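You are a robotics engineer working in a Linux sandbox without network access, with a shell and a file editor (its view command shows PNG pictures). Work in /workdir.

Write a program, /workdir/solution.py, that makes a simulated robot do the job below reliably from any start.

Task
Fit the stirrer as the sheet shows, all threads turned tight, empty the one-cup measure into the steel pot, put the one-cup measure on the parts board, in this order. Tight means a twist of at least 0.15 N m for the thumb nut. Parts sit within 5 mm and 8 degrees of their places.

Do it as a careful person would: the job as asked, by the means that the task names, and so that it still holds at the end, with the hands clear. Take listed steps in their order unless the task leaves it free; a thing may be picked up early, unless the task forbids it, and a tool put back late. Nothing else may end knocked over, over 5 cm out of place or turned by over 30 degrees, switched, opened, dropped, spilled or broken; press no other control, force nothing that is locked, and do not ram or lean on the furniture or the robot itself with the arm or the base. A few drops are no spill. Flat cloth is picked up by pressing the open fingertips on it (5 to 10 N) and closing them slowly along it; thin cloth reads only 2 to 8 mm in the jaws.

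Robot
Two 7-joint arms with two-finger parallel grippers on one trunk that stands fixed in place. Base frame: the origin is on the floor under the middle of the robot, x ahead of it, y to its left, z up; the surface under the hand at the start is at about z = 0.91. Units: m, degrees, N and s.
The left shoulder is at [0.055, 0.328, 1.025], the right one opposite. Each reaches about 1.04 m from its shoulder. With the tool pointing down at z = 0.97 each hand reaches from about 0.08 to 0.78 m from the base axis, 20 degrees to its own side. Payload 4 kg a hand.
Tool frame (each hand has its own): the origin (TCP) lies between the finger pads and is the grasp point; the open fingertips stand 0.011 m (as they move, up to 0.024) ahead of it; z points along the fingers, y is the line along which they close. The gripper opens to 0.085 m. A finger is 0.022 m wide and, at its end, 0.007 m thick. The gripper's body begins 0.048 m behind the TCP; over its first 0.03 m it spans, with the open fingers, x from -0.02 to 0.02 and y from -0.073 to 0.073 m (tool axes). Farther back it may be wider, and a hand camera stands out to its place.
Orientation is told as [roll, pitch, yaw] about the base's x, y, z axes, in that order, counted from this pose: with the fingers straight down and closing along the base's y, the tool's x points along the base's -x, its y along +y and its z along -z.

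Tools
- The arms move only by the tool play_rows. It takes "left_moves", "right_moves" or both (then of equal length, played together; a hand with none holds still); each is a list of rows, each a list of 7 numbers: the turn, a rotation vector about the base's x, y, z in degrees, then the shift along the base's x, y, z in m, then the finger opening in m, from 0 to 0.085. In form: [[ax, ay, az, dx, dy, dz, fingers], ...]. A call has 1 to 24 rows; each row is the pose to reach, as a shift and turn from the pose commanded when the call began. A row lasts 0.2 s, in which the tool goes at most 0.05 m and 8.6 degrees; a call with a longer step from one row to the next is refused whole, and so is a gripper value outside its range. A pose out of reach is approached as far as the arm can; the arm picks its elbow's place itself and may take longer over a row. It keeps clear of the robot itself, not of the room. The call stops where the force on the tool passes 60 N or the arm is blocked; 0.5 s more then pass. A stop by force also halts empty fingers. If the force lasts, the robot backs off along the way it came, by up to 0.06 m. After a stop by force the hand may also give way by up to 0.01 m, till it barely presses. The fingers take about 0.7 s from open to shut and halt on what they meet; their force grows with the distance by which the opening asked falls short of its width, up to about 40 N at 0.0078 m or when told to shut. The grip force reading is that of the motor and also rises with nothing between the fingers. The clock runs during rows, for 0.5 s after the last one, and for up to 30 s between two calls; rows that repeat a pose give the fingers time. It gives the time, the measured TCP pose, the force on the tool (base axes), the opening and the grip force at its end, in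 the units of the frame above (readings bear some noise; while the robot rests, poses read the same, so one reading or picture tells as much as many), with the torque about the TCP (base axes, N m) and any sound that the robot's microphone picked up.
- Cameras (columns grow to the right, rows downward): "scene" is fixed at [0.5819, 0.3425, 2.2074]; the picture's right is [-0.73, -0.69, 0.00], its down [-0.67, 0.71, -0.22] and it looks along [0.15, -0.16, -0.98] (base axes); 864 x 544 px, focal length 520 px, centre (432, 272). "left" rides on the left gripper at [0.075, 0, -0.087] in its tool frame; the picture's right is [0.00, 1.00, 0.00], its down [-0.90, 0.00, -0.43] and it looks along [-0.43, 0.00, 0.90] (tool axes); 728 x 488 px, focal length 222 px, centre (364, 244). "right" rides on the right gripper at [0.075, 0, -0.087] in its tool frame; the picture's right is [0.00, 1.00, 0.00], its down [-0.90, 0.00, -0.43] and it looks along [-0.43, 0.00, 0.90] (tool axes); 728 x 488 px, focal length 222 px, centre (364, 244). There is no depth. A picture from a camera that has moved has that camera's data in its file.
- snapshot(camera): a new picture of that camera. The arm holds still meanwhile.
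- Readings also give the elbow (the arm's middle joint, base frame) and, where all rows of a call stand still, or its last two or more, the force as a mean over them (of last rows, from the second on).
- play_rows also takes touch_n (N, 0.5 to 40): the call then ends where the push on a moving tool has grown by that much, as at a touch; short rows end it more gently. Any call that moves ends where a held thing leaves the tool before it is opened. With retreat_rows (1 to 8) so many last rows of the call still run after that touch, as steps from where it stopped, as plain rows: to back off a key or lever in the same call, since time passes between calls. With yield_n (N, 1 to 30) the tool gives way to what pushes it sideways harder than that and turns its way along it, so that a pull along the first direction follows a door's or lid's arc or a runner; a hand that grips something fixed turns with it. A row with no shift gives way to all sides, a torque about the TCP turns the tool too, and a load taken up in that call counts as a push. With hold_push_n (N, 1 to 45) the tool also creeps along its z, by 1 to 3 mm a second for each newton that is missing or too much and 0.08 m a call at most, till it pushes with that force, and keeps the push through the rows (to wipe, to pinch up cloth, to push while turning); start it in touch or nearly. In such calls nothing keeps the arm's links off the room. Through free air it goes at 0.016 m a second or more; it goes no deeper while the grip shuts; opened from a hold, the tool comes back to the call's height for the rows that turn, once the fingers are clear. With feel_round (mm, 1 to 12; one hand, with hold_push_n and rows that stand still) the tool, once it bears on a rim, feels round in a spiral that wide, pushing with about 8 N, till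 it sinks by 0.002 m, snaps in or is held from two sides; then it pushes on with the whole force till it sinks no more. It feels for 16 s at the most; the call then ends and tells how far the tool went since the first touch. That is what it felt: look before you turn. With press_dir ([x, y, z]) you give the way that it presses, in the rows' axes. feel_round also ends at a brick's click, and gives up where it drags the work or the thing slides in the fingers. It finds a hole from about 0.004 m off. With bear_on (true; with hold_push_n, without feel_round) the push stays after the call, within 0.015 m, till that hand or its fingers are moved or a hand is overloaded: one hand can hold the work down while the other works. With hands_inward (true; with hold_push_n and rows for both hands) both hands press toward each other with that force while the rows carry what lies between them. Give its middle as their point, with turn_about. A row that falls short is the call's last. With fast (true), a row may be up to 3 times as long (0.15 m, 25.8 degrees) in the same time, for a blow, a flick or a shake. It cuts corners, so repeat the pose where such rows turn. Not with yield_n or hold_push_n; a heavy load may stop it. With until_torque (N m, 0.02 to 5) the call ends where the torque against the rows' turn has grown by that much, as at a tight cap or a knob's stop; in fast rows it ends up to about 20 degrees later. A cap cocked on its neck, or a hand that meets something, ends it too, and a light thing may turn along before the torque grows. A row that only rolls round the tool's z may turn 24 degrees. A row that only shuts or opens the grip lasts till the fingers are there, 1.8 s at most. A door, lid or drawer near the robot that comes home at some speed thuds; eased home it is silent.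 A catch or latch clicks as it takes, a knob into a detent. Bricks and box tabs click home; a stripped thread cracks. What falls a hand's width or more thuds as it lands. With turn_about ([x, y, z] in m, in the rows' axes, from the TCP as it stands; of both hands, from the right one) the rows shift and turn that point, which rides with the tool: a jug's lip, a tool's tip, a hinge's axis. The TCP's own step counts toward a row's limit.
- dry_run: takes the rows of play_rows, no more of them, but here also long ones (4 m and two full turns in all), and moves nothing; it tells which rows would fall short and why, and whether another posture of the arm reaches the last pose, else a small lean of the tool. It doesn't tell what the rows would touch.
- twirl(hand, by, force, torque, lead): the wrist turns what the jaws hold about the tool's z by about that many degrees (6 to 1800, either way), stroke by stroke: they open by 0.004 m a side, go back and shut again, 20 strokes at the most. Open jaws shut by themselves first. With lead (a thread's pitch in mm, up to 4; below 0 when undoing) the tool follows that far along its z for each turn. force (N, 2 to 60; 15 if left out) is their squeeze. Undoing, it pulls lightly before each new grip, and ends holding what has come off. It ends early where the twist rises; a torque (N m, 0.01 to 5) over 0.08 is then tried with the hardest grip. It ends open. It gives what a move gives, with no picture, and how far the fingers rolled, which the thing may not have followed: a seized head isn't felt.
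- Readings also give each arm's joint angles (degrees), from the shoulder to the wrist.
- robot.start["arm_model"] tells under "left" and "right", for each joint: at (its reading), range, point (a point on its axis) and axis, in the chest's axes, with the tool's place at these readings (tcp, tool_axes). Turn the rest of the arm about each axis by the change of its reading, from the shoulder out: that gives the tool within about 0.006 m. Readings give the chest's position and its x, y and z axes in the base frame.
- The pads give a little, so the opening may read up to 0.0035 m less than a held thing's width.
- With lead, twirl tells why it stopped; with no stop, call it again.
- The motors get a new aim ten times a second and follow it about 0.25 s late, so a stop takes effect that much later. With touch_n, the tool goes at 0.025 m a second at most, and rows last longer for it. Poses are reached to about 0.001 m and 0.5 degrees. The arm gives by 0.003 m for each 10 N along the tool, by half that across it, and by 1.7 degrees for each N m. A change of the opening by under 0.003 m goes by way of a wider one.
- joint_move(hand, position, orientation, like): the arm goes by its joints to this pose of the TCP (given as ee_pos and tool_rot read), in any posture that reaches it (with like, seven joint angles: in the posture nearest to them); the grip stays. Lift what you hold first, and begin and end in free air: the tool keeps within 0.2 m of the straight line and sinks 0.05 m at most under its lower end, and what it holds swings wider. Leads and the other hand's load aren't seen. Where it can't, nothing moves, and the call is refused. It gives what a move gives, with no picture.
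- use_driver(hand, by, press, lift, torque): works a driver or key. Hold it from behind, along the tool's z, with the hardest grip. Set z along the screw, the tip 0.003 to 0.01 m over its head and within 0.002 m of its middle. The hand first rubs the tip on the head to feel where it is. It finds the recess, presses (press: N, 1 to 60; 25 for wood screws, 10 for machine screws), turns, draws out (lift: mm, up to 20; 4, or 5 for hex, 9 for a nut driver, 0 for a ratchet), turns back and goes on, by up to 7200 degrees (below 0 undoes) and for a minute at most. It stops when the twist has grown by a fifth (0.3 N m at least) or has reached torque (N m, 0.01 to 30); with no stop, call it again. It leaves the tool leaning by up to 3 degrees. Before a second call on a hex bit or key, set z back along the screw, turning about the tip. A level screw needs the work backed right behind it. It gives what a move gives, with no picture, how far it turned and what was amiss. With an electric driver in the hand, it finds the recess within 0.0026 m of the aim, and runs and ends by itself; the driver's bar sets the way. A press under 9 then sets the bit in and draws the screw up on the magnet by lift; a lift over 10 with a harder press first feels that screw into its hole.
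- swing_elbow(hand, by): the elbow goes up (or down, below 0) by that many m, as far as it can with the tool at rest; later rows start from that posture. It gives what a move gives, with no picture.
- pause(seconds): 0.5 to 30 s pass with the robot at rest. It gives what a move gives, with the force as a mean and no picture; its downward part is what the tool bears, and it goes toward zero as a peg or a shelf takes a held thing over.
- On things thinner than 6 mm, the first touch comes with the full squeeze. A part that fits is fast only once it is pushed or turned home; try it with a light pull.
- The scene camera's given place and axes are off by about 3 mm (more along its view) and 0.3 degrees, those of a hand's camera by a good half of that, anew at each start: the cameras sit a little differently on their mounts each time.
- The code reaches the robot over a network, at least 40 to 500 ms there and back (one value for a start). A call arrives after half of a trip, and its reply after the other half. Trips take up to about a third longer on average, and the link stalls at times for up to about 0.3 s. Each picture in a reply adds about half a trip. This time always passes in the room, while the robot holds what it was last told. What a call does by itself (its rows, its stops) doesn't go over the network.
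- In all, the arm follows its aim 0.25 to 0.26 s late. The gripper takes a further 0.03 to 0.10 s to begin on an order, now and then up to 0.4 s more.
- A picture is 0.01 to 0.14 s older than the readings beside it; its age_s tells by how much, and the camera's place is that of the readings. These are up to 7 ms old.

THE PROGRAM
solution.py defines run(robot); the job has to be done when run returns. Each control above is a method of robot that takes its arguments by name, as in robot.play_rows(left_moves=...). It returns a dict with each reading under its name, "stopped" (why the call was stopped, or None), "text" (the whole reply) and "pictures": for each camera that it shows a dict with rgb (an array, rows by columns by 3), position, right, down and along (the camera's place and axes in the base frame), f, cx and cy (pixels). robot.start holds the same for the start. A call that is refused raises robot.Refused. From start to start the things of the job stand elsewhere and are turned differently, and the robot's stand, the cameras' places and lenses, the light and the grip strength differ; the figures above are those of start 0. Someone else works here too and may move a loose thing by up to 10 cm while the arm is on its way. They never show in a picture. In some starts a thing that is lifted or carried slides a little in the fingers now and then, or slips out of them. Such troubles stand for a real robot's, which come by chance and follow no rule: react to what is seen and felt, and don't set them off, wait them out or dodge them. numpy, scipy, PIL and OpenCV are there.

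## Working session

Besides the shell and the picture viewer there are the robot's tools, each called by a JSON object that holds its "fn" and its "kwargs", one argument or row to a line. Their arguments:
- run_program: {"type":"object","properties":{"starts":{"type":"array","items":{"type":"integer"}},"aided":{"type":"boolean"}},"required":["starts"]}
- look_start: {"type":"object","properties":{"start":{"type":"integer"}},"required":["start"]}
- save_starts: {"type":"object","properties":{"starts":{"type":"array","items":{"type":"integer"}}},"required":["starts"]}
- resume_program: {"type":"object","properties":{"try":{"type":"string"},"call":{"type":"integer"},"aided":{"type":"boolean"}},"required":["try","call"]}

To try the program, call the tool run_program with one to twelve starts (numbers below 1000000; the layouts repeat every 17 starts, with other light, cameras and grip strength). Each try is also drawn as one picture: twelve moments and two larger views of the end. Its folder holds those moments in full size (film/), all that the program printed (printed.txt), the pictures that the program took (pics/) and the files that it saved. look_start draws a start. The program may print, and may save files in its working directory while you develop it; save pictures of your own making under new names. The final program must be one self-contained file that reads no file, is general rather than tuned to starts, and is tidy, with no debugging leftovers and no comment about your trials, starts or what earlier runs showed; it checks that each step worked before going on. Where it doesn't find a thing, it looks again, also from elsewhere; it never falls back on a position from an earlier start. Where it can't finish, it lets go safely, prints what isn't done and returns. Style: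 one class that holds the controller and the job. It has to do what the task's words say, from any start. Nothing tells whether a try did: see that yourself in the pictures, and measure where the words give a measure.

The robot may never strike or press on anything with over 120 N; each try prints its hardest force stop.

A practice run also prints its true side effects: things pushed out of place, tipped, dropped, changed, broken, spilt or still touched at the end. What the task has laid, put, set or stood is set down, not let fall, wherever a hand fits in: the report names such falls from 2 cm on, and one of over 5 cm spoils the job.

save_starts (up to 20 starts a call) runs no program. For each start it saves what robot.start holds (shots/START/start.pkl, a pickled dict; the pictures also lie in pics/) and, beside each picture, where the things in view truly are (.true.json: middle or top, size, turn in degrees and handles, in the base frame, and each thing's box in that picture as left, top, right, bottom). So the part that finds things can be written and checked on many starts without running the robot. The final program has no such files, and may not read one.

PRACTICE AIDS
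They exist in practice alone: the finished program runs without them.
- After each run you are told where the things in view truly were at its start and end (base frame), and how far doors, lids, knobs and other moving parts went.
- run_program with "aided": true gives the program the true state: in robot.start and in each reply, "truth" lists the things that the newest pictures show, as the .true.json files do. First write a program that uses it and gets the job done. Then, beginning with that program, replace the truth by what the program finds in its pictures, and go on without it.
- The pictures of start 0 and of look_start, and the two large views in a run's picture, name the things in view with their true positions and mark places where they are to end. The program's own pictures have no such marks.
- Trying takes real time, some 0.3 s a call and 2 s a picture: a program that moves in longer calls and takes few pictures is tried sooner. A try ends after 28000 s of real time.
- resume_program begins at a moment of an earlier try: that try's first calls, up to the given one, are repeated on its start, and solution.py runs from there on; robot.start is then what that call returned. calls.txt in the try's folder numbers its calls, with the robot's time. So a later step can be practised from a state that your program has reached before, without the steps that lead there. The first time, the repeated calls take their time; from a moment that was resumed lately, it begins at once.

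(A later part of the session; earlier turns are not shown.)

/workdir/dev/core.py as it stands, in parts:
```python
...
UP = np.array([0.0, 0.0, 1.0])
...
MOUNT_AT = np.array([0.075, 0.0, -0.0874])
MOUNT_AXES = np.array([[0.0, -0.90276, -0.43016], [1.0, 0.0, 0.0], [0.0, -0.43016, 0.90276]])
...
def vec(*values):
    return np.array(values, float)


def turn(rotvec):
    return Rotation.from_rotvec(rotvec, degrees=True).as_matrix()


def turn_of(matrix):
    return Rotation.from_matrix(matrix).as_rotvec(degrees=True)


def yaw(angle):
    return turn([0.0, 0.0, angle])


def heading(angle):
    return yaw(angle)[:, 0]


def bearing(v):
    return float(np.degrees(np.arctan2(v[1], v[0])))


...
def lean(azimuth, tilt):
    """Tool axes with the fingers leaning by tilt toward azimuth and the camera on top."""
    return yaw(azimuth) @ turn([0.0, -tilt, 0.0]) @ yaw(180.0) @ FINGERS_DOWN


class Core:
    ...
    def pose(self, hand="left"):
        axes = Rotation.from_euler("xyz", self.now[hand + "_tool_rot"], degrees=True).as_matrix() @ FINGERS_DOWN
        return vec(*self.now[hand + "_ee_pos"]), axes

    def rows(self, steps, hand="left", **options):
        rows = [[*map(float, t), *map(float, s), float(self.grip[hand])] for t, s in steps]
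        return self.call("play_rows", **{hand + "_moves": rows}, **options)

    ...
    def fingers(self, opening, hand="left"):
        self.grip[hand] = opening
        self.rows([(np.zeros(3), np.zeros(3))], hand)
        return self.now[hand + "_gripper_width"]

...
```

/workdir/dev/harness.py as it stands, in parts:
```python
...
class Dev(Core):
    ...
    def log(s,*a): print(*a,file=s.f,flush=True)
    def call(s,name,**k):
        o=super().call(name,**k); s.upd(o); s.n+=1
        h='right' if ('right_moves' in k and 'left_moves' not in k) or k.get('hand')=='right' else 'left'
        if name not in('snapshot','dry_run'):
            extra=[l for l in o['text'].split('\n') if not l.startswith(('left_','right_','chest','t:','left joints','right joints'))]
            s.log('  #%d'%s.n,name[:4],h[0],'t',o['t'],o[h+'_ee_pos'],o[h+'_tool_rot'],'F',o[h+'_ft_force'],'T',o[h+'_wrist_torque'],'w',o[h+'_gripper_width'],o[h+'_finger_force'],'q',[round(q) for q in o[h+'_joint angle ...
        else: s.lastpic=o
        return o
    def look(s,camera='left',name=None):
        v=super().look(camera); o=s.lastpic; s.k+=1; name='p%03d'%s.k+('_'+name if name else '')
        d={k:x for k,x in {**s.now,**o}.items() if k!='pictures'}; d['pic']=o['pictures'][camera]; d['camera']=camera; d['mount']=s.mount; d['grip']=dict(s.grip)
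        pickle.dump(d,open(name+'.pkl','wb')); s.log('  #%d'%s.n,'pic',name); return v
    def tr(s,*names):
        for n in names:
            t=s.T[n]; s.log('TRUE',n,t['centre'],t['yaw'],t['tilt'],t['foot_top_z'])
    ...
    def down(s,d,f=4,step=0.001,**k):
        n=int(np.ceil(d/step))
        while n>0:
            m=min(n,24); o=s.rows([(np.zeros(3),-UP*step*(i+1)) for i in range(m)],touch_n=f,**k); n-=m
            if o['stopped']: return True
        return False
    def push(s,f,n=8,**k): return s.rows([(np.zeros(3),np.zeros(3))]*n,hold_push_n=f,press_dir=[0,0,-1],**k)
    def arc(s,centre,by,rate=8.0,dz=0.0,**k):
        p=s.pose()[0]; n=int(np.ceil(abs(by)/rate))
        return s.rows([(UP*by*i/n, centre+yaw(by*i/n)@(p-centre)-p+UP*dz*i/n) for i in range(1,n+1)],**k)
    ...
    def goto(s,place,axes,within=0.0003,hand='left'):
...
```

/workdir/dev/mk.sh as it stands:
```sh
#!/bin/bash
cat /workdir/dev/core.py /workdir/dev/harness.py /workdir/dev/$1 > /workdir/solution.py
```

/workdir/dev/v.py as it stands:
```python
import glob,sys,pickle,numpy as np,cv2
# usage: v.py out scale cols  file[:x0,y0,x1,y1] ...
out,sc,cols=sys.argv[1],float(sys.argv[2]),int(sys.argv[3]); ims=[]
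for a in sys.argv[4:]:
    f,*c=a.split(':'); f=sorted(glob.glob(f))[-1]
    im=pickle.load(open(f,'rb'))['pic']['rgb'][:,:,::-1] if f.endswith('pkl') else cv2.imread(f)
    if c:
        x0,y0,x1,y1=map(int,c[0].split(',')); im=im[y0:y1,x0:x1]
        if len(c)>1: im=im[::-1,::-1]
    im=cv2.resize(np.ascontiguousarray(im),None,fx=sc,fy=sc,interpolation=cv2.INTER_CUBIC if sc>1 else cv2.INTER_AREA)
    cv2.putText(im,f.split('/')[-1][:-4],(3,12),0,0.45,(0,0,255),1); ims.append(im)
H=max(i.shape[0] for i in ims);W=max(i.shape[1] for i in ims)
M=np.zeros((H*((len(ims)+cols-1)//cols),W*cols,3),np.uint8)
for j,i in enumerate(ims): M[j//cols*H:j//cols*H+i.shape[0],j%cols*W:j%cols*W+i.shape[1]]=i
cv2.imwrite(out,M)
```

```bash
cd /workdir; sed 's/ q \[.*\]//' runs/012_start0/log.txt | cut -c1-330 | grep -v "pic \|err" | sed -n '9,40p' ; ls runs/012_start0/*pkl | xargs -n1 basename | tr '\n' ' '; python3 dev/v.py /tmp/a.png 2.5 3 runs/012_start0/p*_{cr2,cr5,cr8,cr10}.pkl:240,220,490,390 runs/012_start0/p011*:240,220,490,390 runs/012_start0/p012*:240,220,490,390
```

```text
  #12 play l t 114.1 [0.5037, -0.1908, 0.9623] [-0.1, 40.3, -160.6] F [0.3, -0.4, 1.3] T [0.0, 0.0, -0.01] w 0.0451 0.0
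  #14 play l t 116.2 [0.5038, -0.1909, 0.9622] [0.1, 39.8, -159.9] F [0.4, 0.1, -0.1] T [-0.01, 0.02, 0.0] w 0.0451 0.1
  #16 play l t 118.2 [0.5044, -0.1901, 0.9612] [0.1, 39.8, -159.9] F [0.6, 0.0, 0.1] T [-0.03, 0.01, -0.02] w 0.0451 0.0
  #18 play l t 120.3 [0.5044, -0.1913, 0.9621] [-0.1, 40.3, -160.6] F [-0.5, 0.6, 0.2] T [-0.01, -0.02, 0.01] w 0.0451 0.0
  #21 play l t 123.3 [0.5044, -0.1912, 0.962] [-0.1, 40.3, -160.6] F [-0.6, -0.5, 0.5] T [-0.03, 0.0, 0.02] w 0.0223 39.4
TRUE crank arm [0.502, -0.168, 0.94] -70.0 0 [0.918, 0.962]
  #23 play l t 126.4 [0.5038, -0.1897, 1.1442] [-0.2, 40.3, -160.6] F [0.7, -0.1, -1.0] T [0.01, 0.0, -0.01] w 0.0223 40.0 left hand out of reach, approached as far as the arm can: row 7 (row 7: the arm would meet the other arm; short by 0.006 m and 0.0 degrees)
  #24 play l t 130.4 [0.7865, 0.1063, 1.1684] [0.4, 40.5, -152.9] F [0.2, 0.4, -0.3] T [0.0, -0.02, 0.0] w 0.0223 39.9
  #26 play l t 132.8 [0.7868, 0.1087, 1.1305] [-0.2, 40.2, -153.3] F [-0.3, -0.2, -0.9] T [0.02, 0.03, -0.05] w 0.0223 40.3
  #28 play l t 134.8 [0.7859, 0.1102, 1.1289] [-0.2, 40.2, -153.3] F [0.0, 0.7, -1.1] T [-0.04, -0.01, 0.0] w 0.0223 39.4
  #30 play l t 136.9 [0.7855, 0.1091, 1.1294] [-0.2, 40.2, -153.3] F [0.0, -0.6, -0.6] T [-0.03, 0.0, 0.02] w 0.0223 39.4
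TRUE crank arm [0.78, 0.132, 1.107] -63.0 0 [1.085, 1.129]
TRUE stirring paddle [0.77, 0.153, 1.007] -64.0 0 [0.933, 1.081]
  #33 play l t 144.4 [0.7847, 0.1095, 1.1066] [-0.3, 40.1, -153.3] F [0.2, -0.2, 1.5] T [0.01, -0.02, 0.04] w 0.0223 39.4 stopped in row 24 TOUCH
hole [0.7683 0.1525 1.0686]
TRUE crank arm [0.78, 0.132, 1.085] -63.0 0 [1.063, 1.107]
TRUE stirring paddle [0.769, 0.153, 1.007] -64.0 0 [0.933, 1.081]
  #35 play l t 147.7 [0.7844, 0.1087, 1.0972] [-0.3, 40.6, -153.6] F [1.4, -1.6, 7.9] T [0.26, 0.07, 0.02] w 0.0233 39.7
hole [0.7681 0.1517 1.0589]
TRUE crank arm [0.778, 0.133, 1.081] -63.0 10 [1.054, 1.109]
TRUE stirring paddle [0.767, 0.157, 1.007] -63.0 0 [0.933, 1.081]
  #37 play l t 150.2 [0.7839, 0.1089, 1.097] [-0.5, 40.5, -153.8] F [-0.3, -0.1, 0.5] T [0.01, 0.0, 0.03] w 0.0452 0.0
TRUE crank arm [0.778, 0.132, 1.08] -63.0 15 [1.05, 1.11]
TRUE stirring paddle [0.766, 0.157, 1.007] -63.0 0 [0.933, 1.081]
  #39 play l t 152.2 [0.7839, 0.1099, 1.1254] [-0.2, 40.1, -153.6] F [0.3, 0.4, 0.5] T [-0.04, -0.01, -0.01] w 0.0452 0.0
  #40 play l t 154.7 [0.7696, 0.1524, 1.1267] [-0.1, 40.0, 179.8] F [-0.1, 0.2, 1.2] T [0.01, 0.0, -0.03] w 0.0853 0.0
  #42 play l t 157.5 [0.7655, 0.1623, 1.0838] [0.5, 40.0, -153.3] F [-0.4, -0.1, 0.3] T [0.01, 0.0, -0.01] w 0.0853 0.0
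TRUE crank arm [0.788, 0.127, 1.08] -58.0 16 [1.049, 1.11]
TRUE stirring paddle [0.773, 0.15, 1.007] -58.0 0 [0.933, 1.081]
  #44 play l t 160.4 [0.7681, 0.1532, 1.1602] [-0.3, 40.2, 179.6] F [0.5, -0.2, 0.0] T [0.01, 0.02, 0.01] w 0.0853 0.0
  #45 play l t 164.6 [0.4716, -0.2296, 1.1471] [-0.4, 39.7, 129.7] F [0.3, 0.2, 0.5] T [-0.02, -0.01, 0.05] w 0.0853 0.0
  #46 play l t 167.0 [0.4706, -0.2259, 0.9818] [0.3, 40.1, 130.1] F [0.1, 0.2, 0.1] T [-0.02, 0.01, -0.02] w 0.0853 0.1
p001_cal.pkl p002_shaft.pkl p003_cr0.pkl p004_cr0.pkl p005_cr1.pkl p006_cr2.pkl p007_cr4.pkl p008_cr5.pkl p009_cr7.pkl p010_cr8.pkl p011_cr10.pkl p012_stud.pkl p013_stud.pkl p014_n0.pkl p015_n1.pkl p016_n2.pkl p017_n3.pkl 
```

View /tmp/a.png

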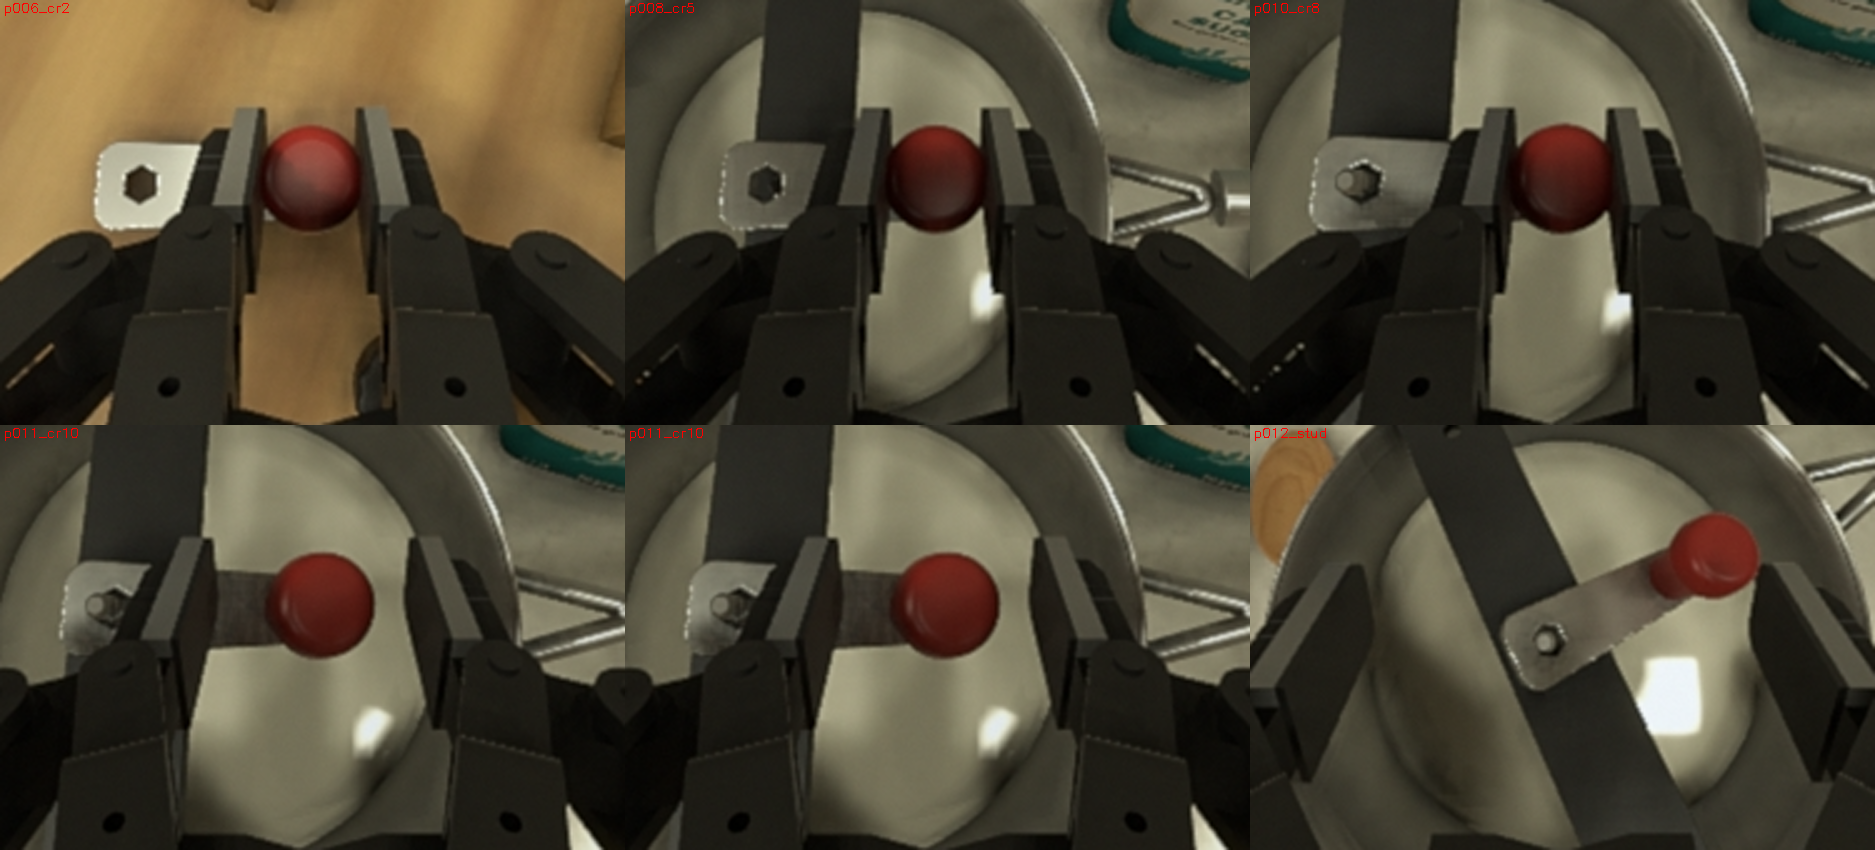

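```bash
cd /workdir/dev; tail -2 ../runs/012_start0/calls.txt; tail -12 ../runs/012_start0/log.txt | cut -c1-200; cat > e11.py <<'E'
def run(robot):
    s=Dev(robot); stud=vec(.7727,.1498,0); s.mount['left']=(MOUNT_AT+[.0004,-.0002,-.0025],turn([-.02,0,.06])@MOUNT_AXES)
    def st(n):
        v=s.look(name=n); s.log('tcp',v['tcp']); s.tr('thumb nut','crank arm','stirring paddle')
    R=lean(15,40); s.goto(stud-.006*heading(15)+1.116*UP,R); st('n3')
    s.down(0.02,3); st('n4')
    s.push(5); st('n5')
    s.arc(stud,-70,hold_push_n=5,press_dir=[0,0,-1]); st('n6')
    s.rows([(np.zeros(3),UP*.001*i) for i in (1,2,3,4,4,4)]); st('pull')
    s.down(0.008,3); st('n7')
    for i in range(3):
        s.fingers(0.034); s.arc(stud,70); s.fingers(0.0); s.arc(stud,-70,hold_push_n=4,press_dir=[0,0,-1]); st('n8')
E
./mk.sh e11.py
```

```text
115 192.3 s snapshot
116 193.0 s snapshot
  #59 play l t 185.6 [0.7634, 0.1521, 1.1162] [0.2, 40.1, -169.5] F [0.0, -0.4, 0.6] T [0.0, -0.01, 0.02] w 0.0261 39.8 q [27, 34, 9, 60, 18, 53, -38]
   err [ 0.6828 -0.5606 -0.139 ] [ 0.1809  0.0451 -0.4723]
  #61 play l t 187.7 [0.7635, 0.1522, 1.1163] [0.2, 40.1, -170.0] F [0.3, -0.4, -0.1] T [0.02, 0.0, -0.02] w 0.0261 39.6 q [27, 34, 9, 60, 18, 52, -38]
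   err [ 0.5545 -0.6097 -0.1385] [0.1615 0.0609 0.011 ]
  #63 play l t 189.8 [0.764, 0.1511, 1.1146] [0.2, 40.1, -170.0] F [-0.3, -0.5, 0.6] T [-0.04, -0.02, -0.01] w 0.0261 40.0 q [27, 34, 9, 60, 18, 52, -38]
   err [-0.3092  0.3047  1.0611] [0.1692 0.0429 0.0561]
  #65 play l t 191.9 [0.764, 0.1513, 1.1159] [-0.4, 39.8, -170.4] F [0.3, 0.4, 0.5] T [0.01, 0.0, -0.02] w 0.0261 39.7 q [27, 34, 9, 59, 18, 53, -37]
   err [-0.112   0.0768  0.0532] [-0.1932 -0.3041  0.0324]
  #67 pic p017_n3
TRUE thumb nut [0.77, 0.152, 1.096] -33.0 0 [1.088, 1.105]
TRUE crank arm [0.788, 0.126, 1.08] -59.0 15 [1.049, 1.11]
TRUE stirring paddle [0.773, 0.15, 1.007] -58.0 0 [0.933, 1.081]
```

{"fn": "resume_program", "kwargs": {
  "try": "012_start0",
  "call": 116,
  "aided": true
}}

```text
start 0: the program ran to its end; ended at 248 s after 37 calls; force stops 0; side effects: stir nut is still touched; picture: runs/013_start0/film.png
truly, at the start (base frame, m): stirring paddle middle [0.516, -0.01, 0.992], turned -48.0 degrees; stirrer bridge middle [0.576, -0.21, 0.934], turned -93.0 degrees; crank arm middle [0.458, -0.146, 0.94], turned -85.0 degrees; milk thermometer middle [0.474, -0.3, 0.98], turned -93.0 degrees; thumb nut middle [0.471, -0.228, 0.926], turned -93.0 degrees; one-cup measure middle [0.479, 0.244, 0.936], turned 26.0 degrees; steel pot middle [0.811, 0.066, 1.0], turned -64.0 degrees; parts board top [0.51, -0.135, 0.918], turned -93.0 degrees; parts board middle [0.51, -0.135, 0.939], turned -93.0 degrees; kitchen scale tare button middle [0.674, 0.38, 0.929], slid to -0.0 (shut 0.0, open 0.002); cooker oven dial middle [0.39, 0.63, 0.833], turned to 0.0 degrees (shut 0.0, open 260.0); glass measuring jug middle [0.757, -0.323, 0.968], turned -78.0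 degrees; top left drawer unit drawer middle [0.622, 0.222, 0.779], slid to 0.0 (shut 0.0, open 0.475); kitchen scale middle [0.76, 0.435, 0.919], turned -90.0 degrees
truly, at the end (base frame, m): stirring paddle middle [0.769, 0.15, 1.007], turned -61.0 degrees; stirrer bridge middle [0.77, 0.149, 1.046], turned 26.0 degrees; crank arm middle [0.783, 0.126, 1.08], turned -61.0 degrees; milk thermometer middle [0.474, -0.3, 0.98], turned -93.0 degrees; thumb nut middle [0.769, 0.15, 1.084], turned 53.0 degrees; one-cup measure middle [0.479, 0.244, 0.936], turned 26.0 degrees; steel pot middle [0.811, 0.066, 1.0], turned -64.0 degrees; parts board top [0.51, -0.135, 0.918], turned -93.0 degrees; black pot trivet middle [0.77, 0.15, 0.919], turned -90.0 degrees; short wooden spoon middle [0.76, 0.312, 0.918], turned 0.0 degrees; open sugar bag middle [0.955, 0.02, 0.979], turned -82.0 degrees; short whisk middle [0.87, -0.072, 0.937], turned 2.0 degrees; dial middle [0.945, 0.35, 0.958], turned to 0.0 degrees (shut 0.0, open 355.0); kitchen timer middle [0.945, 0.35, 0.927], turned -90.0 degrees; kitchen scale middle [0.76, 0.435, 0.919], turned -90.0 degrees; purple dye cap middle [1.102, 0.107, 0.979], turned -80.0 degrees
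truly, parts that move: kitchen scale tare button slides from 0 (shut) to 2 (open) mm: -0 at the start, -0 to -0 on the way, -0 at the end; cooker oven dial turns from 0 (shut) to 260 (open) degrees: 0 at the start, 0 to 0 on the way, 0 at the end; top left drawer unit drawer slides from 0 (shut) to 475 (open) mm: 0 at the start, 0 to 0 on the way, 0 at the end; dial turns from 0 (shut) to 355 (open) degrees: 0 at the start, 0 to 0 on the way, 0 at the end; left base cupboard door turns from 0 (shut) to 108 (open) degrees: 0 at the start, 0 to 0 on the way, 0 at the end
```

```bash
cd /workdir; sed 's/ q \[.*\]//' runs/013_start0/log.txt | cut -c1-330 | grep -v "pic \|err" | sed -n '4,80p' 
```

```text
  #7 play l t 198.0 [0.7673, 0.1482, 1.1159] [-0.1, 39.9, -165.1] F [0.6, 0.3, -0.6] T [0.02, -0.01, -0.01] w 0.0261 40.0
  #9 play l t 200.1 [0.7671, 0.1481, 1.1172] [-0.1, 39.9, -165.1] F [0.3, -0.3, 1.2] T [-0.02, 0.02, 0.01] w 0.0261 39.9
  #11 play l t 202.2 [0.7681, 0.1489, 1.1155] [-0.1, 39.9, -165.1] F [0.3, -0.9, 0.2] T [0.02, -0.03, -0.01] w 0.0261 39.6
tcp [0.7678 0.1485 1.1157]
TRUE thumb nut [0.773, 0.15, 1.097] -27.0 0 [1.089, 1.105]
TRUE crank arm [0.788, 0.127, 1.08] -59.0 15 [1.049, 1.111]
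TRUE stirring paddle [0.773, 0.15, 1.007] -58.0 0 [0.933, 1.081]
  #13 play l t 207.1 [0.7669, 0.1478, 1.1039] [0.0, 40.1, -165.5] F [0.5, 0.1, 0.5] T [0.02, -0.07, 0.06] w 0.0261 39.9 stopped in row 16 TOUCH
tcp [0.7669 0.1475 1.1039]
TRUE thumb nut [0.773, 0.149, 1.085] -28.0 0 [1.077, 1.093]
TRUE crank arm [0.788, 0.126, 1.08] -58.0 15 [1.049, 1.111]
TRUE stirring paddle [0.773, 0.149, 1.007] -57.0 0 [0.933, 1.081]
  #15 play l t 210.3 [0.7674, 0.1479, 1.1038] [0.1, 40.3, -165.5] F [-0.2, -0.4, 5.5] T [0.04, 0.08, -0.01] w 0.0261 39.4
tcp [0.7673 0.1475 1.104 ]
TRUE thumb nut [0.773, 0.149, 1.085] -28.0 0 [1.077, 1.093]
TRUE crank arm [0.789, 0.126, 1.08] -58.0 15 [1.049, 1.11]
TRUE stirring paddle [0.773, 0.149, 1.007] -57.0 0 [0.933, 1.081]
  #17 play l t 213.8 [0.7694, 0.1546, 1.1036] [0.0, 40.6, 124.9] F [-1.8, 0.3, 5.1] T [0.01, 0.0, 0.0] w 0.0261 39.6
tcp [0.7692 0.1543 1.1038]
TRUE thumb nut [0.773, 0.15, 1.084] -97.0 0 [1.076, 1.093]
TRUE crank arm [0.788, 0.127, 1.08] -58.0 15 [1.049, 1.11]
TRUE stirring paddle [0.773, 0.15, 1.007] -57.0 0 [0.933, 1.081]
  #19 play l t 216.7 [0.7686, 0.1554, 1.1037] [0.0, 40.5, 124.8] F [1.0, -1.1, 1.7] T [0.0, -0.17, -0.01] w 0.0261 39.4
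tcp [0.7683 0.1548 1.1037]
TRUE thumb nut [0.772, 0.151, 1.085] -97.0 0 [1.076, 1.093]
TRUE crank arm [0.787, 0.128, 1.08] -58.0 15 [1.049, 1.11]
TRUE stirring paddle [0.772, 0.151, 1.007] -58.0 0 [0.933, 1.081]
  #21 play l t 219.2 [0.7685, 0.1554, 1.1037] [0.0, 40.5, 124.9] F [-0.5, -0.8, -0.3] T [-0.03, -0.04, -0.02] w 0.0261 39.8 stopped in row 4 TOUCH
tcp [0.7683 0.1549 1.1037]
TRUE thumb nut [0.772, 0.151, 1.085] -97.0 0 [1.077, 1.093]
TRUE crank arm [0.787, 0.128, 1.08] -58.0 15 [1.049, 1.11]
TRUE stirring paddle [0.772, 0.151, 1.007] -58.0 0 [0.933, 1.081]
  #23 play l t 221.2 [0.7691, 0.155, 1.1034] [0.1, 40.0, 124.9] F [-0.9, -0.2, 0.4] T [-0.02, 0.01, -0.02] w 0.0335 0.0
  #24 play l t 224.2 [0.7678, 0.1475, 1.1039] [0.1, 40.3, -165.3] F [0.2, -0.7, 0.5] T [0.02, 0.0, 0.01] w 0.0335 0.1
  #25 play l t 225.6 [0.7679, 0.1483, 1.1036] [0.0, 40.3, -165.3] F [-0.3, 0.3, -0.1] T [0.06, -0.01, 0.03] w 0.026 39.5
  #26 play l t 228.3 [0.7688, 0.1524, 1.1034] [-0.4, 40.6, 124.5] F [-0.4, -0.3, 3.7] T [0.01, 0.09, -0.04] w 0.026 39.2
tcp [0.7687 0.1518 1.1036]
TRUE thumb nut [0.772, 0.148, 1.084] -167.0 0 [1.076, 1.092]
TRUE crank arm [0.787, 0.125, 1.08] -60.0 15 [1.049, 1.11]
TRUE stirring paddle [0.772, 0.148, 1.007] -59.0 0 [0.933, 1.081]
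  #28 play l t 230.8 [0.7688, 0.1523, 1.1033] [-0.4, 40.6, 124.4] F [-0.3, -0.2, 0.0] T [0.0, 0.02, -0.03] w 0.0342 0.0
  #29 play l t 233.6 [0.7704, 0.1478, 1.1] [0.0, 40.2, -165.3] F [-0.1, 0.2, -0.3] T [-0.05, 0.02, -0.02] w 0.0342 0.2
  #30 play l t 235.0 [0.7703, 0.1478, 1.1002] [0.0, 40.2, -165.3] F [1.1, 0.5, 0.9] T [0.02, -0.01, 0.0] w 0.0256 40.0
  #31 play l t 237.8 [0.7694, 0.1503, 1.0998] [-0.2, 40.4, 124.7] F [-2.6, 0.2, 5.0] T [0.15, -0.04, -0.02] w 0.0256 39.7
tcp [0.7693 0.1499 1.0998]
TRUE thumb nut [0.77, 0.149, 1.084] 123.0 0 [1.076, 1.092]
TRUE crank arm [0.785, 0.125, 1.08] -61.0 15 [1.049, 1.11]
TRUE stirring paddle [0.77, 0.149, 1.007] -60.0 0 [0.933, 1.081]
  #33 play l t 240.5 [0.7694, 0.1503, 1.0998] [-0.2, 40.5, 124.6] F [0.4, 0.7, 0.2] T [0.01, 0.01, 0.01] w 0.0345 0.0
  #34 play l t 243.2 [0.7714, 0.1485, 1.095] [0.1, 40.2, -165.0] F [0.6, -0.3, -1.0] T [0.01, -0.01, 0.01] w 0.0345 0.1
  #35 play l t 244.6 [0.7713, 0.1481, 1.0955] [-0.1, 40.3, -165.2] F [0.8, 0.3, -0.4] T [0.0, -0.02, -0.03] w 0.0249 40.5
  #36 play l t 247.4 [0.7694, 0.1493, 1.0949] [-0.2, 40.5, 124.7] F [0.3, -1.0, 3.8] T [0.07, 0.13, 0.04] w 0.0249 39.6
tcp [0.7693 0.1491 1.0953]
TRUE thumb nut [0.769, 0.15, 1.084] 53.0 0 [1.076, 1.092]
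TRUE crank arm [0.783, 0.126, 1.08] -61.0 15 [1.049, 1.11]
TRUE stirring paddle [0.769, 0.15, 1.007] -61.0 0 [0.933, 1.081]
```

```bash
cd /workdir/dev; cat > e12.py <<'E'
def run(robot):
    s=Dev(robot); stud=vec(.771,.151,0); s.mount['left']=(MOUNT_AT+[.0004,-.0002,-.0025],turn([-.02,0,.06])@MOUNT_AXES)
    def st(n):
        v=s.look(name=n); s.log('tcp',v['tcp']); s.tr('thumb nut','crank arm','stirring paddle')
    def path(poses,**k):
        p,R=s.pose()
        return s.call('play_rows',left_moves=[[*map(float,turn_of(A@R.T)),*map(float,q-p),float(w)] for q,A,w in poses],**k)
    z=1.1037; a0,a1=15,-60
    P=lambda a,z:(stud-.006*heading(a)+z*UP,lean(a,40))
    for i in range(60):
        p,R=s.pose(); a=bearing(R[:,2]); n=int(np.ceil((a0-a)/8.2))+1
        path([(p,R,.036)]+[(*P(b,z),.036) for b in np.linspace(a,a0,n+1)[1:]]+[(*P(a0,z),.036),(*P(a0,z),0)]); s.grip['left']=0
        o=s.arc(stud,a1-a0,8.4,until_torque=.25)
        z-=.001*75/360
        if i%3==0 or o['stopped']: st('n')
        if o['stopped'] or abs(s.T['stirring paddle']['yaw']+58)>15: break
E
./mk.sh e12.py
```

```text
(no output)
```

{"fn": "resume_program", "kwargs": {
  "try": "013_start0",
  "call": 137,
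  "aided": true
}}

```text
start 0: the program ran to its end; ended at 235 s after 5 calls; force stops 0; side effects: stir nut is still touched; picture: runs/014_start0/film.png
truly, at the start (base frame, m): stirring paddle middle [0.516, -0.01, 0.992], turned -48.0 degrees; stirrer bridge middle [0.576, -0.21, 0.934], turned -93.0 degrees; crank arm middle [0.458, -0.146, 0.94], turned -85.0 degrees; milk thermometer middle [0.474, -0.3, 0.98], turned -93.0 degrees; thumb nut middle [0.471, -0.228, 0.926], turned -93.0 degrees; one-cup measure middle [0.479, 0.244, 0.936], turned 26.0 degrees; steel pot middle [0.811, 0.066, 1.0], turned -64.0 degrees; parts board top [0.51, -0.135, 0.918], turned -93.0 degrees; parts board middle [0.51, -0.135, 0.939], turned -93.0 degrees; kitchen scale tare button middle [0.674, 0.38, 0.929], slid to -0.0 (shut 0.0, open 0.002); cooker oven dial middle [0.39, 0.63, 0.833], turned to 0.0 degrees (shut 0.0, open 260.0); glass measuring jug middle [0.757, -0.323, 0.968], turned -78.0 degrees; top left drawer unit drawer middle [0.622, 0.222, 0.779], slid to 0.0 (shut 0.0, open 0.475); kitchen scale middle [0.76, 0.435, 0.919], turned -90.0 degrees
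truly, at the end (base frame, m): stirring paddle middle [0.771, 0.151, 1.007], turned -86.0 degrees; stirrer bridge middle [0.771, 0.151, 1.046], turned 26.0 degrees; crank arm middle [0.773, 0.123, 1.08], turned -87.0 degrees; milk thermometer middle [0.474, -0.3, 0.98], turned -93.0 degrees; thumb nut middle [0.771, 0.151, 1.084], turned 113.0 degrees; one-cup measure middle [0.479, 0.244, 0.936], turned 26.0 degrees; steel pot middle [0.811, 0.066, 1.0], turned -64.0 degrees; parts board top [0.51, -0.135, 0.918], turned -93.0 degrees; black pot trivet middle [0.77, 0.15, 0.919], turned -90.0 degrees; short wooden spoon middle [0.76, 0.312, 0.918], turned 0.0 degrees; open sugar bag middle [0.955, 0.02, 0.979], turned -82.0 degrees; dial middle [0.945, 0.35, 0.958], turned to 0.0 degrees (shut 0.0, open 355.0); short whisk middle [0.87, -0.072, 0.937], turned 2.0 degrees; kitchen timer middle [0.945, 0.35, 0.927], turned -90.0 degrees; kitchen scale middle [0.76, 0.435, 0.919], turned -90.0 degrees; black dye cap middle [1.102, 0.201, 0.979], turned -80.0 degrees
truly, parts that move: kitchen scale tare button slides from 0 (shut) to 2 (open) mm: -0 at the start, -0 to -0 on the way, -0 at the end; cooker oven dial turns from 0 (shut) to 260 (open) degrees: 0 at the start, 0 to 0 on the way, 0 at the end; top left drawer unit drawer slides from 0 (shut) to 475 (open) mm: 0 at the start, 0 to 0 on the way, 0 at the end; dial turns from 0 (shut) to 355 (open) degrees: 0 at the start, 0 to 0 on the way, 0 at the end
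```

```bash
cd /workdir; sed 's/ q \[.*\]//' runs/014_start0/log.txt | cut -c1-330 | grep -v "pic \|err" 
```

```text
  #1 play l t 223.0 [0.7654, 0.1484, 1.1046] [0.2, 40.4, -165.0] F [-0.1, -0.9, 1.1] T [-0.04, -0.02, 0.0] w 0.0257 40.2
  #2 play l t 226.2 [0.7675, 0.157, 1.1046] [0.1, 40.2, 120.1] F [1.0, 0.9, 0.4] T [-0.03, 0.01, -0.01] w 0.0257 39.2
tcp [0.7674 0.1567 1.1047]
TRUE thumb nut [0.771, 0.151, 1.084] -172.0 0 [1.076, 1.092]
TRUE crank arm [0.785, 0.128, 1.08] -60.0 15 [1.049, 1.11]
TRUE stirring paddle [0.771, 0.151, 1.007] -60.0 0 [0.933, 1.081]
  #4 play l t 231.7 [0.7656, 0.1493, 1.1023] [0.2, 40.3, -164.9] F [0.5, 0.5, 0.7] T [-0.03, 0.01, 0.03] w 0.0257 40.2
  #5 play l t 234.5 [0.768, 0.1563, 1.1024] [0.0, 39.9, 119.7] F [0.4, -0.2, 0.4] T [-0.01, -0.01, 0.01] w 0.0257 39.4
```

```bash
cd /workdir/dev; cat > e12.py <<'E'
def run(robot):
    s=Dev(robot); stud=vec(.771,.151,0); s.mount['left']=(MOUNT_AT+[.0004,-.0002,-.0025],turn([-.02,0,.06])@MOUNT_AXES)
    def st(n):
        v=s.look(name=n); s.log('tcp',v['tcp']); s.tr('thumb nut','crank arm','stirring paddle')
    def path(poses,**k):
        p,R=s.pose()
        return s.call('play_rows',left_moves=[[*map(float,turn_of(A@R.T)),*map(float,q-p),float(w)] for q,A,w in poses],**k)
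    z=1.1037; a0,a1=15,-60
    P=lambda a,z:(stud-.006*heading(a)+z*UP,lean(a,40))
    p,R=s.pose(); a=bearing(R[:,2]); n=int(np.ceil((a0-a)/8.2))+1
    path([(p,R,.036)]+[(*P(b,z),.036) for b in np.linspace(a,a0,n+1)[1:]]+[(*P(a0,z),.036),(*P(a0,z),0)]); s.grip['left']=0
    for i in range(60):
        A=np.linspace(a0,a1,10); z-=.001*75/360; p,R=s.pose()
        o=path([(p,R,0)]*2+[(p+P(b,z)[0]-P(a0,z)[0],yaw(b-a0)@R,0) for b in A[1:]]+[(p+P(a1,z)[0]-P(a0,z)[0],yaw(a1-a0)@R,.036)]+[(*P(b,z),.036) for b in np.linspace(a1,a0,11)[1:]]+[(*P(a0,z),0)],until_torque=.25,hold_push_n=12,press_dir=[0,0,-1])
        if i%4==0 or o['stopped']: st('n')
        if o['stopped'] or abs(s.T['stirring paddle']['yaw']+58)>25: break
E
./mk.sh e12.py
```

```text
(no output)
```

{"fn": "resume_program", "kwargs": {
  "try": "013_start0",
  "call": 137,
  "aided": true
}}

```text
start 0: the program ran to its end; ended at 327 s after 19 calls; force stops 0; side effects: stir crank is still touched; stir nut is still touched; stir crank does not stay where it was left; picture: runs/015_start0/film.png
truly, at the start (base frame, m): stirring paddle middle [0.516, -0.01, 0.992], turned -48.0 degrees; stirrer bridge middle [0.576, -0.21, 0.934], turned -93.0 degrees; crank arm middle [0.458, -0.146, 0.94], turned -85.0 degrees; milk thermometer middle [0.474, -0.3, 0.98], turned -93.0 degrees; thumb nut middle [0.471, -0.228, 0.926], turned -93.0 degrees; one-cup measure middle [0.479, 0.244, 0.936], turned 26.0 degrees; steel pot middle [0.811, 0.066, 1.0], turned -64.0 degrees; parts board top [0.51, -0.135, 0.918], turned -93.0 degrees; parts board middle [0.51, -0.135, 0.939], turned -93.0 degrees; kitchen scale tare button middle [0.674, 0.38, 0.929], slid to -0.0 (shut 0.0,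 open 0.002); cooker oven dial middle [0.39, 0.63, 0.833], turned to 0.0 degrees (shut 0.0, open 260.0); glass measuring jug middle [0.757, -0.323, 0.968], turned -78.0 degrees; top left drawer unit drawer middle [0.622, 0.222, 0.779], slid to 0.0 (shut 0.0, open 0.475); kitchen scale middle [0.76, 0.435, 0.919], turned -90.0 degrees
truly, at the end (base frame, m): stirring paddle middle [0.777, 0.151, 1.007], turned -25.0 degrees; stirrer bridge middle [0.776, 0.151, 1.046], turned 26.0 degrees; crank arm middle [0.791, 0.131, 1.084], turned -54.0 degrees; milk thermometer middle [0.474, -0.3, 0.98], turned -93.0 degrees; thumb nut middle [0.777, 0.151, 1.082], turned 33.0 degrees; one-cup measure middle [0.479, 0.244, 0.936], turned 26.0 degrees; steel pot middle [0.813, 0.066, 1.0], turned -65.0 degrees; parts board top [0.51, -0.135, 0.918], turned -93.0 degrees; black pot trivet middle [0.77, 0.15, 0.919], turned -90.0 degrees; short wooden spoon middle [0.76, 0.312, 0.918], turned 0.0 degrees; open sugar bag middle [0.955, 0.02, 0.979], turned -82.0 degrees; short whisk middle [0.87, -0.072, 0.937], turned 2.0 degrees; kitchen scale tare button middle [0.674, 0.38, 0.929], slid to -0.0 (shut 0.0, open 0.002); dial middle [0.945, 0.35, 0.958], turned to 0.0 degrees (shut 0.0, open 355.0); kitchen timer middle [0.945, 0.35, 0.927], turned -90.0 degrees; kitchen scale middle [0.76, 0.435, 0.919], turned -90.0 degrees
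truly, parts that move: kitchen scale tare button slides from 0 (shut) to 2 (open) mm: -0 at the start, -0 to -0 on the way, -0 at the end; cooker oven dial turns from 0 (shut) to 260 (open) degrees: 0 at the start, 0 to 0 on the way, 0 at the end; top left drawer unit drawer slides from 0 (shut) to 475 (open) mm: 0 at the start, 0 to 0 on the way, 0 at the end; dial turns from 0 (shut) to 355 (open) degrees: 0 at the start, 0 to 0 on the way, 0 at the end
```

```bash
cd /workdir; sed 's/ q \[.*\]//' runs/015_start0/log.txt | cut -c1-330 | grep -v "pic \|err" 
```

```text
  #1 play l t 223.0 [0.7654, 0.1484, 1.1046] [0.2, 40.4, -165.0] F [-0.1, -0.9, 1.1] T [-0.04, -0.02, 0.0] w 0.0257 40.2
  #2 play l t 229.9 [0.7655, 0.1509, 1.1047] [0.4, 40.3, -164.8] F [-0.6, 2.1, 10.5] T [0.02, 0.07, 0.01] w 0.0257 39.8
tcp [0.7654 0.1508 1.1045]
TRUE thumb nut [0.772, 0.153, 1.084] -170.0 0 [1.076, 1.092]
TRUE crank arm [0.787, 0.129, 1.08] -60.0 15 [1.049, 1.11]
TRUE stirring paddle [0.772, 0.153, 1.007] -59.0 0 [0.933, 1.081]
  #4 play l t 237.6 [0.7654, 0.1495, 1.0938] [0.1, 39.9, -164.6] F [-1.6, 2.2, 11.0] T [-0.23, 0.13, -0.02] w 0.0249 40.2
  #5 play l t 245.0 [0.7648, 0.1487, 1.0936] [0.1, 40.1, -165.1] F [-1.7, 0.5, 10.8] T [-0.08, 0.14, 0.01] w 0.0257 39.7
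  #6 play l t 251.9 [0.7647, 0.1493, 1.0938] [0.3, 40.1, -164.9] F [-1.4, 0.7, 11.3] T [-0.22, 0.14, -0.01] w 0.0257 40.2
  #7 play l t 259.3 [0.7655, 0.1498, 1.0941] [-0.2, 39.7, -165.1] F [-2.8, 1.6, 11.7] T [-0.13, 0.11, 0.01] w 0.0249 40.0
tcp [0.7654 0.1495 1.0938]
TRUE thumb nut [0.773, 0.152, 1.084] -94.0 0 [1.076, 1.092]
TRUE crank arm [0.786, 0.127, 1.08] -61.0 16 [1.049, 1.111]
TRUE stirring paddle [0.773, 0.152, 1.007] -61.0 0 [0.933, 1.082]
  #9 play l t 267.9 [0.7648, 0.149, 1.0941] [-0.1, 39.9, -164.9] F [-2.6, 0.5, 11.2] T [-0.16, 0.15, 0.0] w 0.026 40.0
  #10 play l t 275.3 [0.7651, 0.1485, 1.0943] [0.3, 40.5, -164.8] F [-2.9, 0.1, 10.0] T [-0.19, 0.12, 0.04] w 0.0252 39.5
  #11 play l t 282.7 [0.7635, 0.1474, 1.0939] [0.3, 39.8, -165.3] F [-7.2, -0.4, 10.5] T [-0.31, 0.07, -0.06] w 0.0259 39.0
  #12 play l t 289.6 [0.7661, 0.1494, 1.0942] [0.2, 39.7, -164.6] F [-4.7, -1.8, 10.8] T [-0.35, 0.16, -0.02] w 0.0249 40.3
tcp [0.7656 0.149  1.094 ]
TRUE thumb nut [0.775, 0.152, 1.083] 0.0 0 [1.075, 1.091]
TRUE crank arm [0.794, 0.133, 1.081] -44.0 12 [1.051, 1.11]
TRUE stirring paddle [0.775, 0.152, 1.007] -51.0 0 [0.933, 1.082]
  #14 play l t 297.3 [0.7644, 0.1484, 1.0923] [-0.2, 40.3, -165.3] F [-6.3, -2.0, 11.0] T [-0.33, 0.09, -0.04] w 0.0252 39.9
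  #15 play l t 304.5 [0.7656, 0.1502, 1.0918] [0.3, 39.9, -164.9] F [-4.5, -1.6, 10.6] T [-0.36, 0.08, -0.08] w 0.0257 39.6
  #16 play l t 311.4 [0.7658, 0.1494, 1.0926] [-0.5, 40.1, -165.0] F [-5.0, -2.0, 9.9] T [-0.27, 0.12, -0.03] w 0.0257 40.0
  #17 play l t 318.8 [0.7651, 0.1504, 1.0913] [0.0, 40.0, -165.2] F [-4.0, -0.8, 10.5] T [-0.24, 0.09, -0.06] w 0.0249 39.5
tcp [0.765  0.15   1.0913]
TRUE thumb nut [0.775, 0.153, 1.082] 93.0 0 [1.074, 1.09]
TRUE crank arm [0.798, 0.138, 1.081] -34.0 11 [1.052, 1.11]
TRUE stirring paddle [0.775, 0.154, 1.007] -37.0 0 [0.933, 1.082]
  #19 play l t 326.5 [0.7641, 0.1469, 1.0942] [-0.3, 40.1, -165.4] F [-7.2, -3.0, 10.3] T [-0.15, 0.11, -0.03] w 0.0249 39.5
```

```bash
cd /workdir/dev; cat > e13.py <<'E'
def run(robot):
    s=Dev(robot); stud=vec(.771,.151,0); s.mount['left']=(MOUNT_AT+[.0004,-.0002,-.0025],turn([-.02,0,.06])@MOUNT_AXES)
    def st(n):
        v=s.look(name=n); s.log('tcp',v['tcp']); s.tr('thumb nut','crank arm','stirring paddle')
    def path(poses,**k):
        p,R=s.pose()
        return s.call('play_rows',left_moves=[[*map(float,turn_of(A@R.T)),*map(float,q-p),float(w)] for q,A,w in poses],**k)
    z=1.1037; a0,a1=15,-60
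    P=lambda a,z:(stud-.006*heading(a)+z*UP,lean(a,40))
    p,R=s.pose(); a=bearing(R[:,2]); n=int(np.ceil((a0-a)/8.2))+1
    path([(p,R,.036)]+[(*P(b,z),.036) for b in np.linspace(a,a0,n+1)[1:]]+[(*P(a0,z),.036),(*P(a0,z),0)]); s.grip['left']=0
    for d in(-1,-1,-1,-1,0,0,2,2): s.rows([(np.zeros(3),UP*d*.001)]*4)
    s.log('pos push arc')
    s.rows([(np.zeros(3),-UP*.004)]*2); s.arc(stud,-75,8.4); s.rows([(np.zeros(3),UP*.004)]*2); st('n')
    p,R=s.pose(); path([(p,R,.036)]+[(*P(b,z),.036) for b in np.linspace(a1,a0,11)[1:]])
    s.log('hold open')
    for i in range(3):
        A=np.linspace(a0,a1,10); z-=.001*75/360; p,R=s.pose()
        o=path([(p,R,0)]*2+[(p+P(b,z)[0]-P(a0,z)[0],yaw(b-a0)@R,0) for b in A[1:]]+[(p+P(a1,z)[0]-P(a0,z)[0],yaw(a1-a0)@R,.036)]+[(*P(b,z),.036) for b in np.linspace(a1,a0,11)[1:]],until_torque=.25,hold_push_n=12,press_dir=[0,0,-1])
        st('n')
        if abs(s.pose()[0][2]-z)>.004: break
    s.log(o['text'])
E
./mk.sh e13.py
```

```text
(no output)
```

{"fn": "resume_program", "kwargs": {
  "try": "013_start0",
  "call": 137,
  "aided": true
}}

```text
start 0: the program ran to its end; ended at 270 s after 20 calls; force stops 0; side effects: none; picture: runs/016_start0/film.png
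truly, at the start (base frame, m): stirring paddle middle [0.516, -0.01, 0.992], turned -48.0 degrees; stirrer bridge middle [0.576, -0.21, 0.934], turned -93.0 degrees; crank arm middle [0.458, -0.146, 0.94], turned -85.0 degrees; milk thermometer middle [0.474, -0.3, 0.98], turned -93.0 degrees; thumb nut middle [0.471, -0.228, 0.926], turned -93.0 degrees; one-cup measure middle [0.479, 0.244, 0.936], turned 26.0 degrees; steel pot middle [0.811, 0.066, 1.0], turned -64.0 degrees; parts board top [0.51, -0.135, 0.918], turned -93.0 degrees; parts board middle [0.51, -0.135, 0.939], turned -93.0 degrees; kitchen scale tare button middle [0.674, 0.38, 0.929], slid to -0.0 (shut 0.0, open 0.002); cooker oven dial middle [0.39, 0.63, 0.833], turned to 0.0 degrees (shut 0.0, open 260.0); glass measuring jug middle [0.757, -0.323, 0.968], turned -78.0 degrees; top left drawer unit drawer middle [0.622, 0.222, 0.779], slid to 0.0 (shut 0.0, open 0.475); kitchen scale middle [0.76, 0.435, 0.919], turned -90.0 degrees
truly, at the end (base frame, m): stirring paddle middle [0.771, 0.15, 1.007], turned -59.0 degrees; stirrer bridge middle [0.772, 0.15, 1.046], turned 26.0 degrees; crank arm middle [0.786, 0.127, 1.08], turned -59.0 degrees; milk thermometer middle [0.474, -0.3, 0.98], turned -93.0 degrees; thumb nut middle [0.771, 0.15, 1.084], turned -29.0 degrees; one-cup measure middle [0.479, 0.244, 0.936], turned 26.0 degrees; steel pot middle [0.811, 0.066, 1.0], turned -64.0 degrees; parts board top [0.51, -0.135, 0.918], turned -93.0 degrees; black pot trivet middle [0.77, 0.15, 0.919], turned -90.0 degrees; short wooden spoon middle [0.76, 0.312, 0.918], turned 0.0 degrees; open sugar bag middle [0.955, 0.02, 0.979], turned -82.0 degrees; short whisk middle [0.87,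 -0.072, 0.937], turned 2.0 degrees; kitchen scale tare button middle [0.674, 0.38, 0.929], slid to -0.0 (shut 0.0, open 0.002); dial middle [0.945, 0.35, 0.958], turned to 0.0 degrees (shut 0.0, open 355.0); kitchen timer middle [0.945, 0.35, 0.927], turned -90.0 degrees; kitchen scale middle [0.76, 0.435, 0.919], turned -90.0 degrees
truly, parts that move: kitchen scale tare button slides from 0 (shut) to 2 (open) mm: -0 at the start, -0 to -0 on the way, -0 at the end; cooker oven dial turns from 0 (shut) to 260 (open) degrees: 0 at the start, 0 to 0 on the way, 0 at the end; top left drawer unit drawer slides from 0 (shut) to 475 (open) mm: 0 at the start, 0 to 0 on the way, 0 at the end; dial turns from 0 (shut) to 355 (open) degrees: 0 at the start, 0 to 0 on the way, 0 at the end
```

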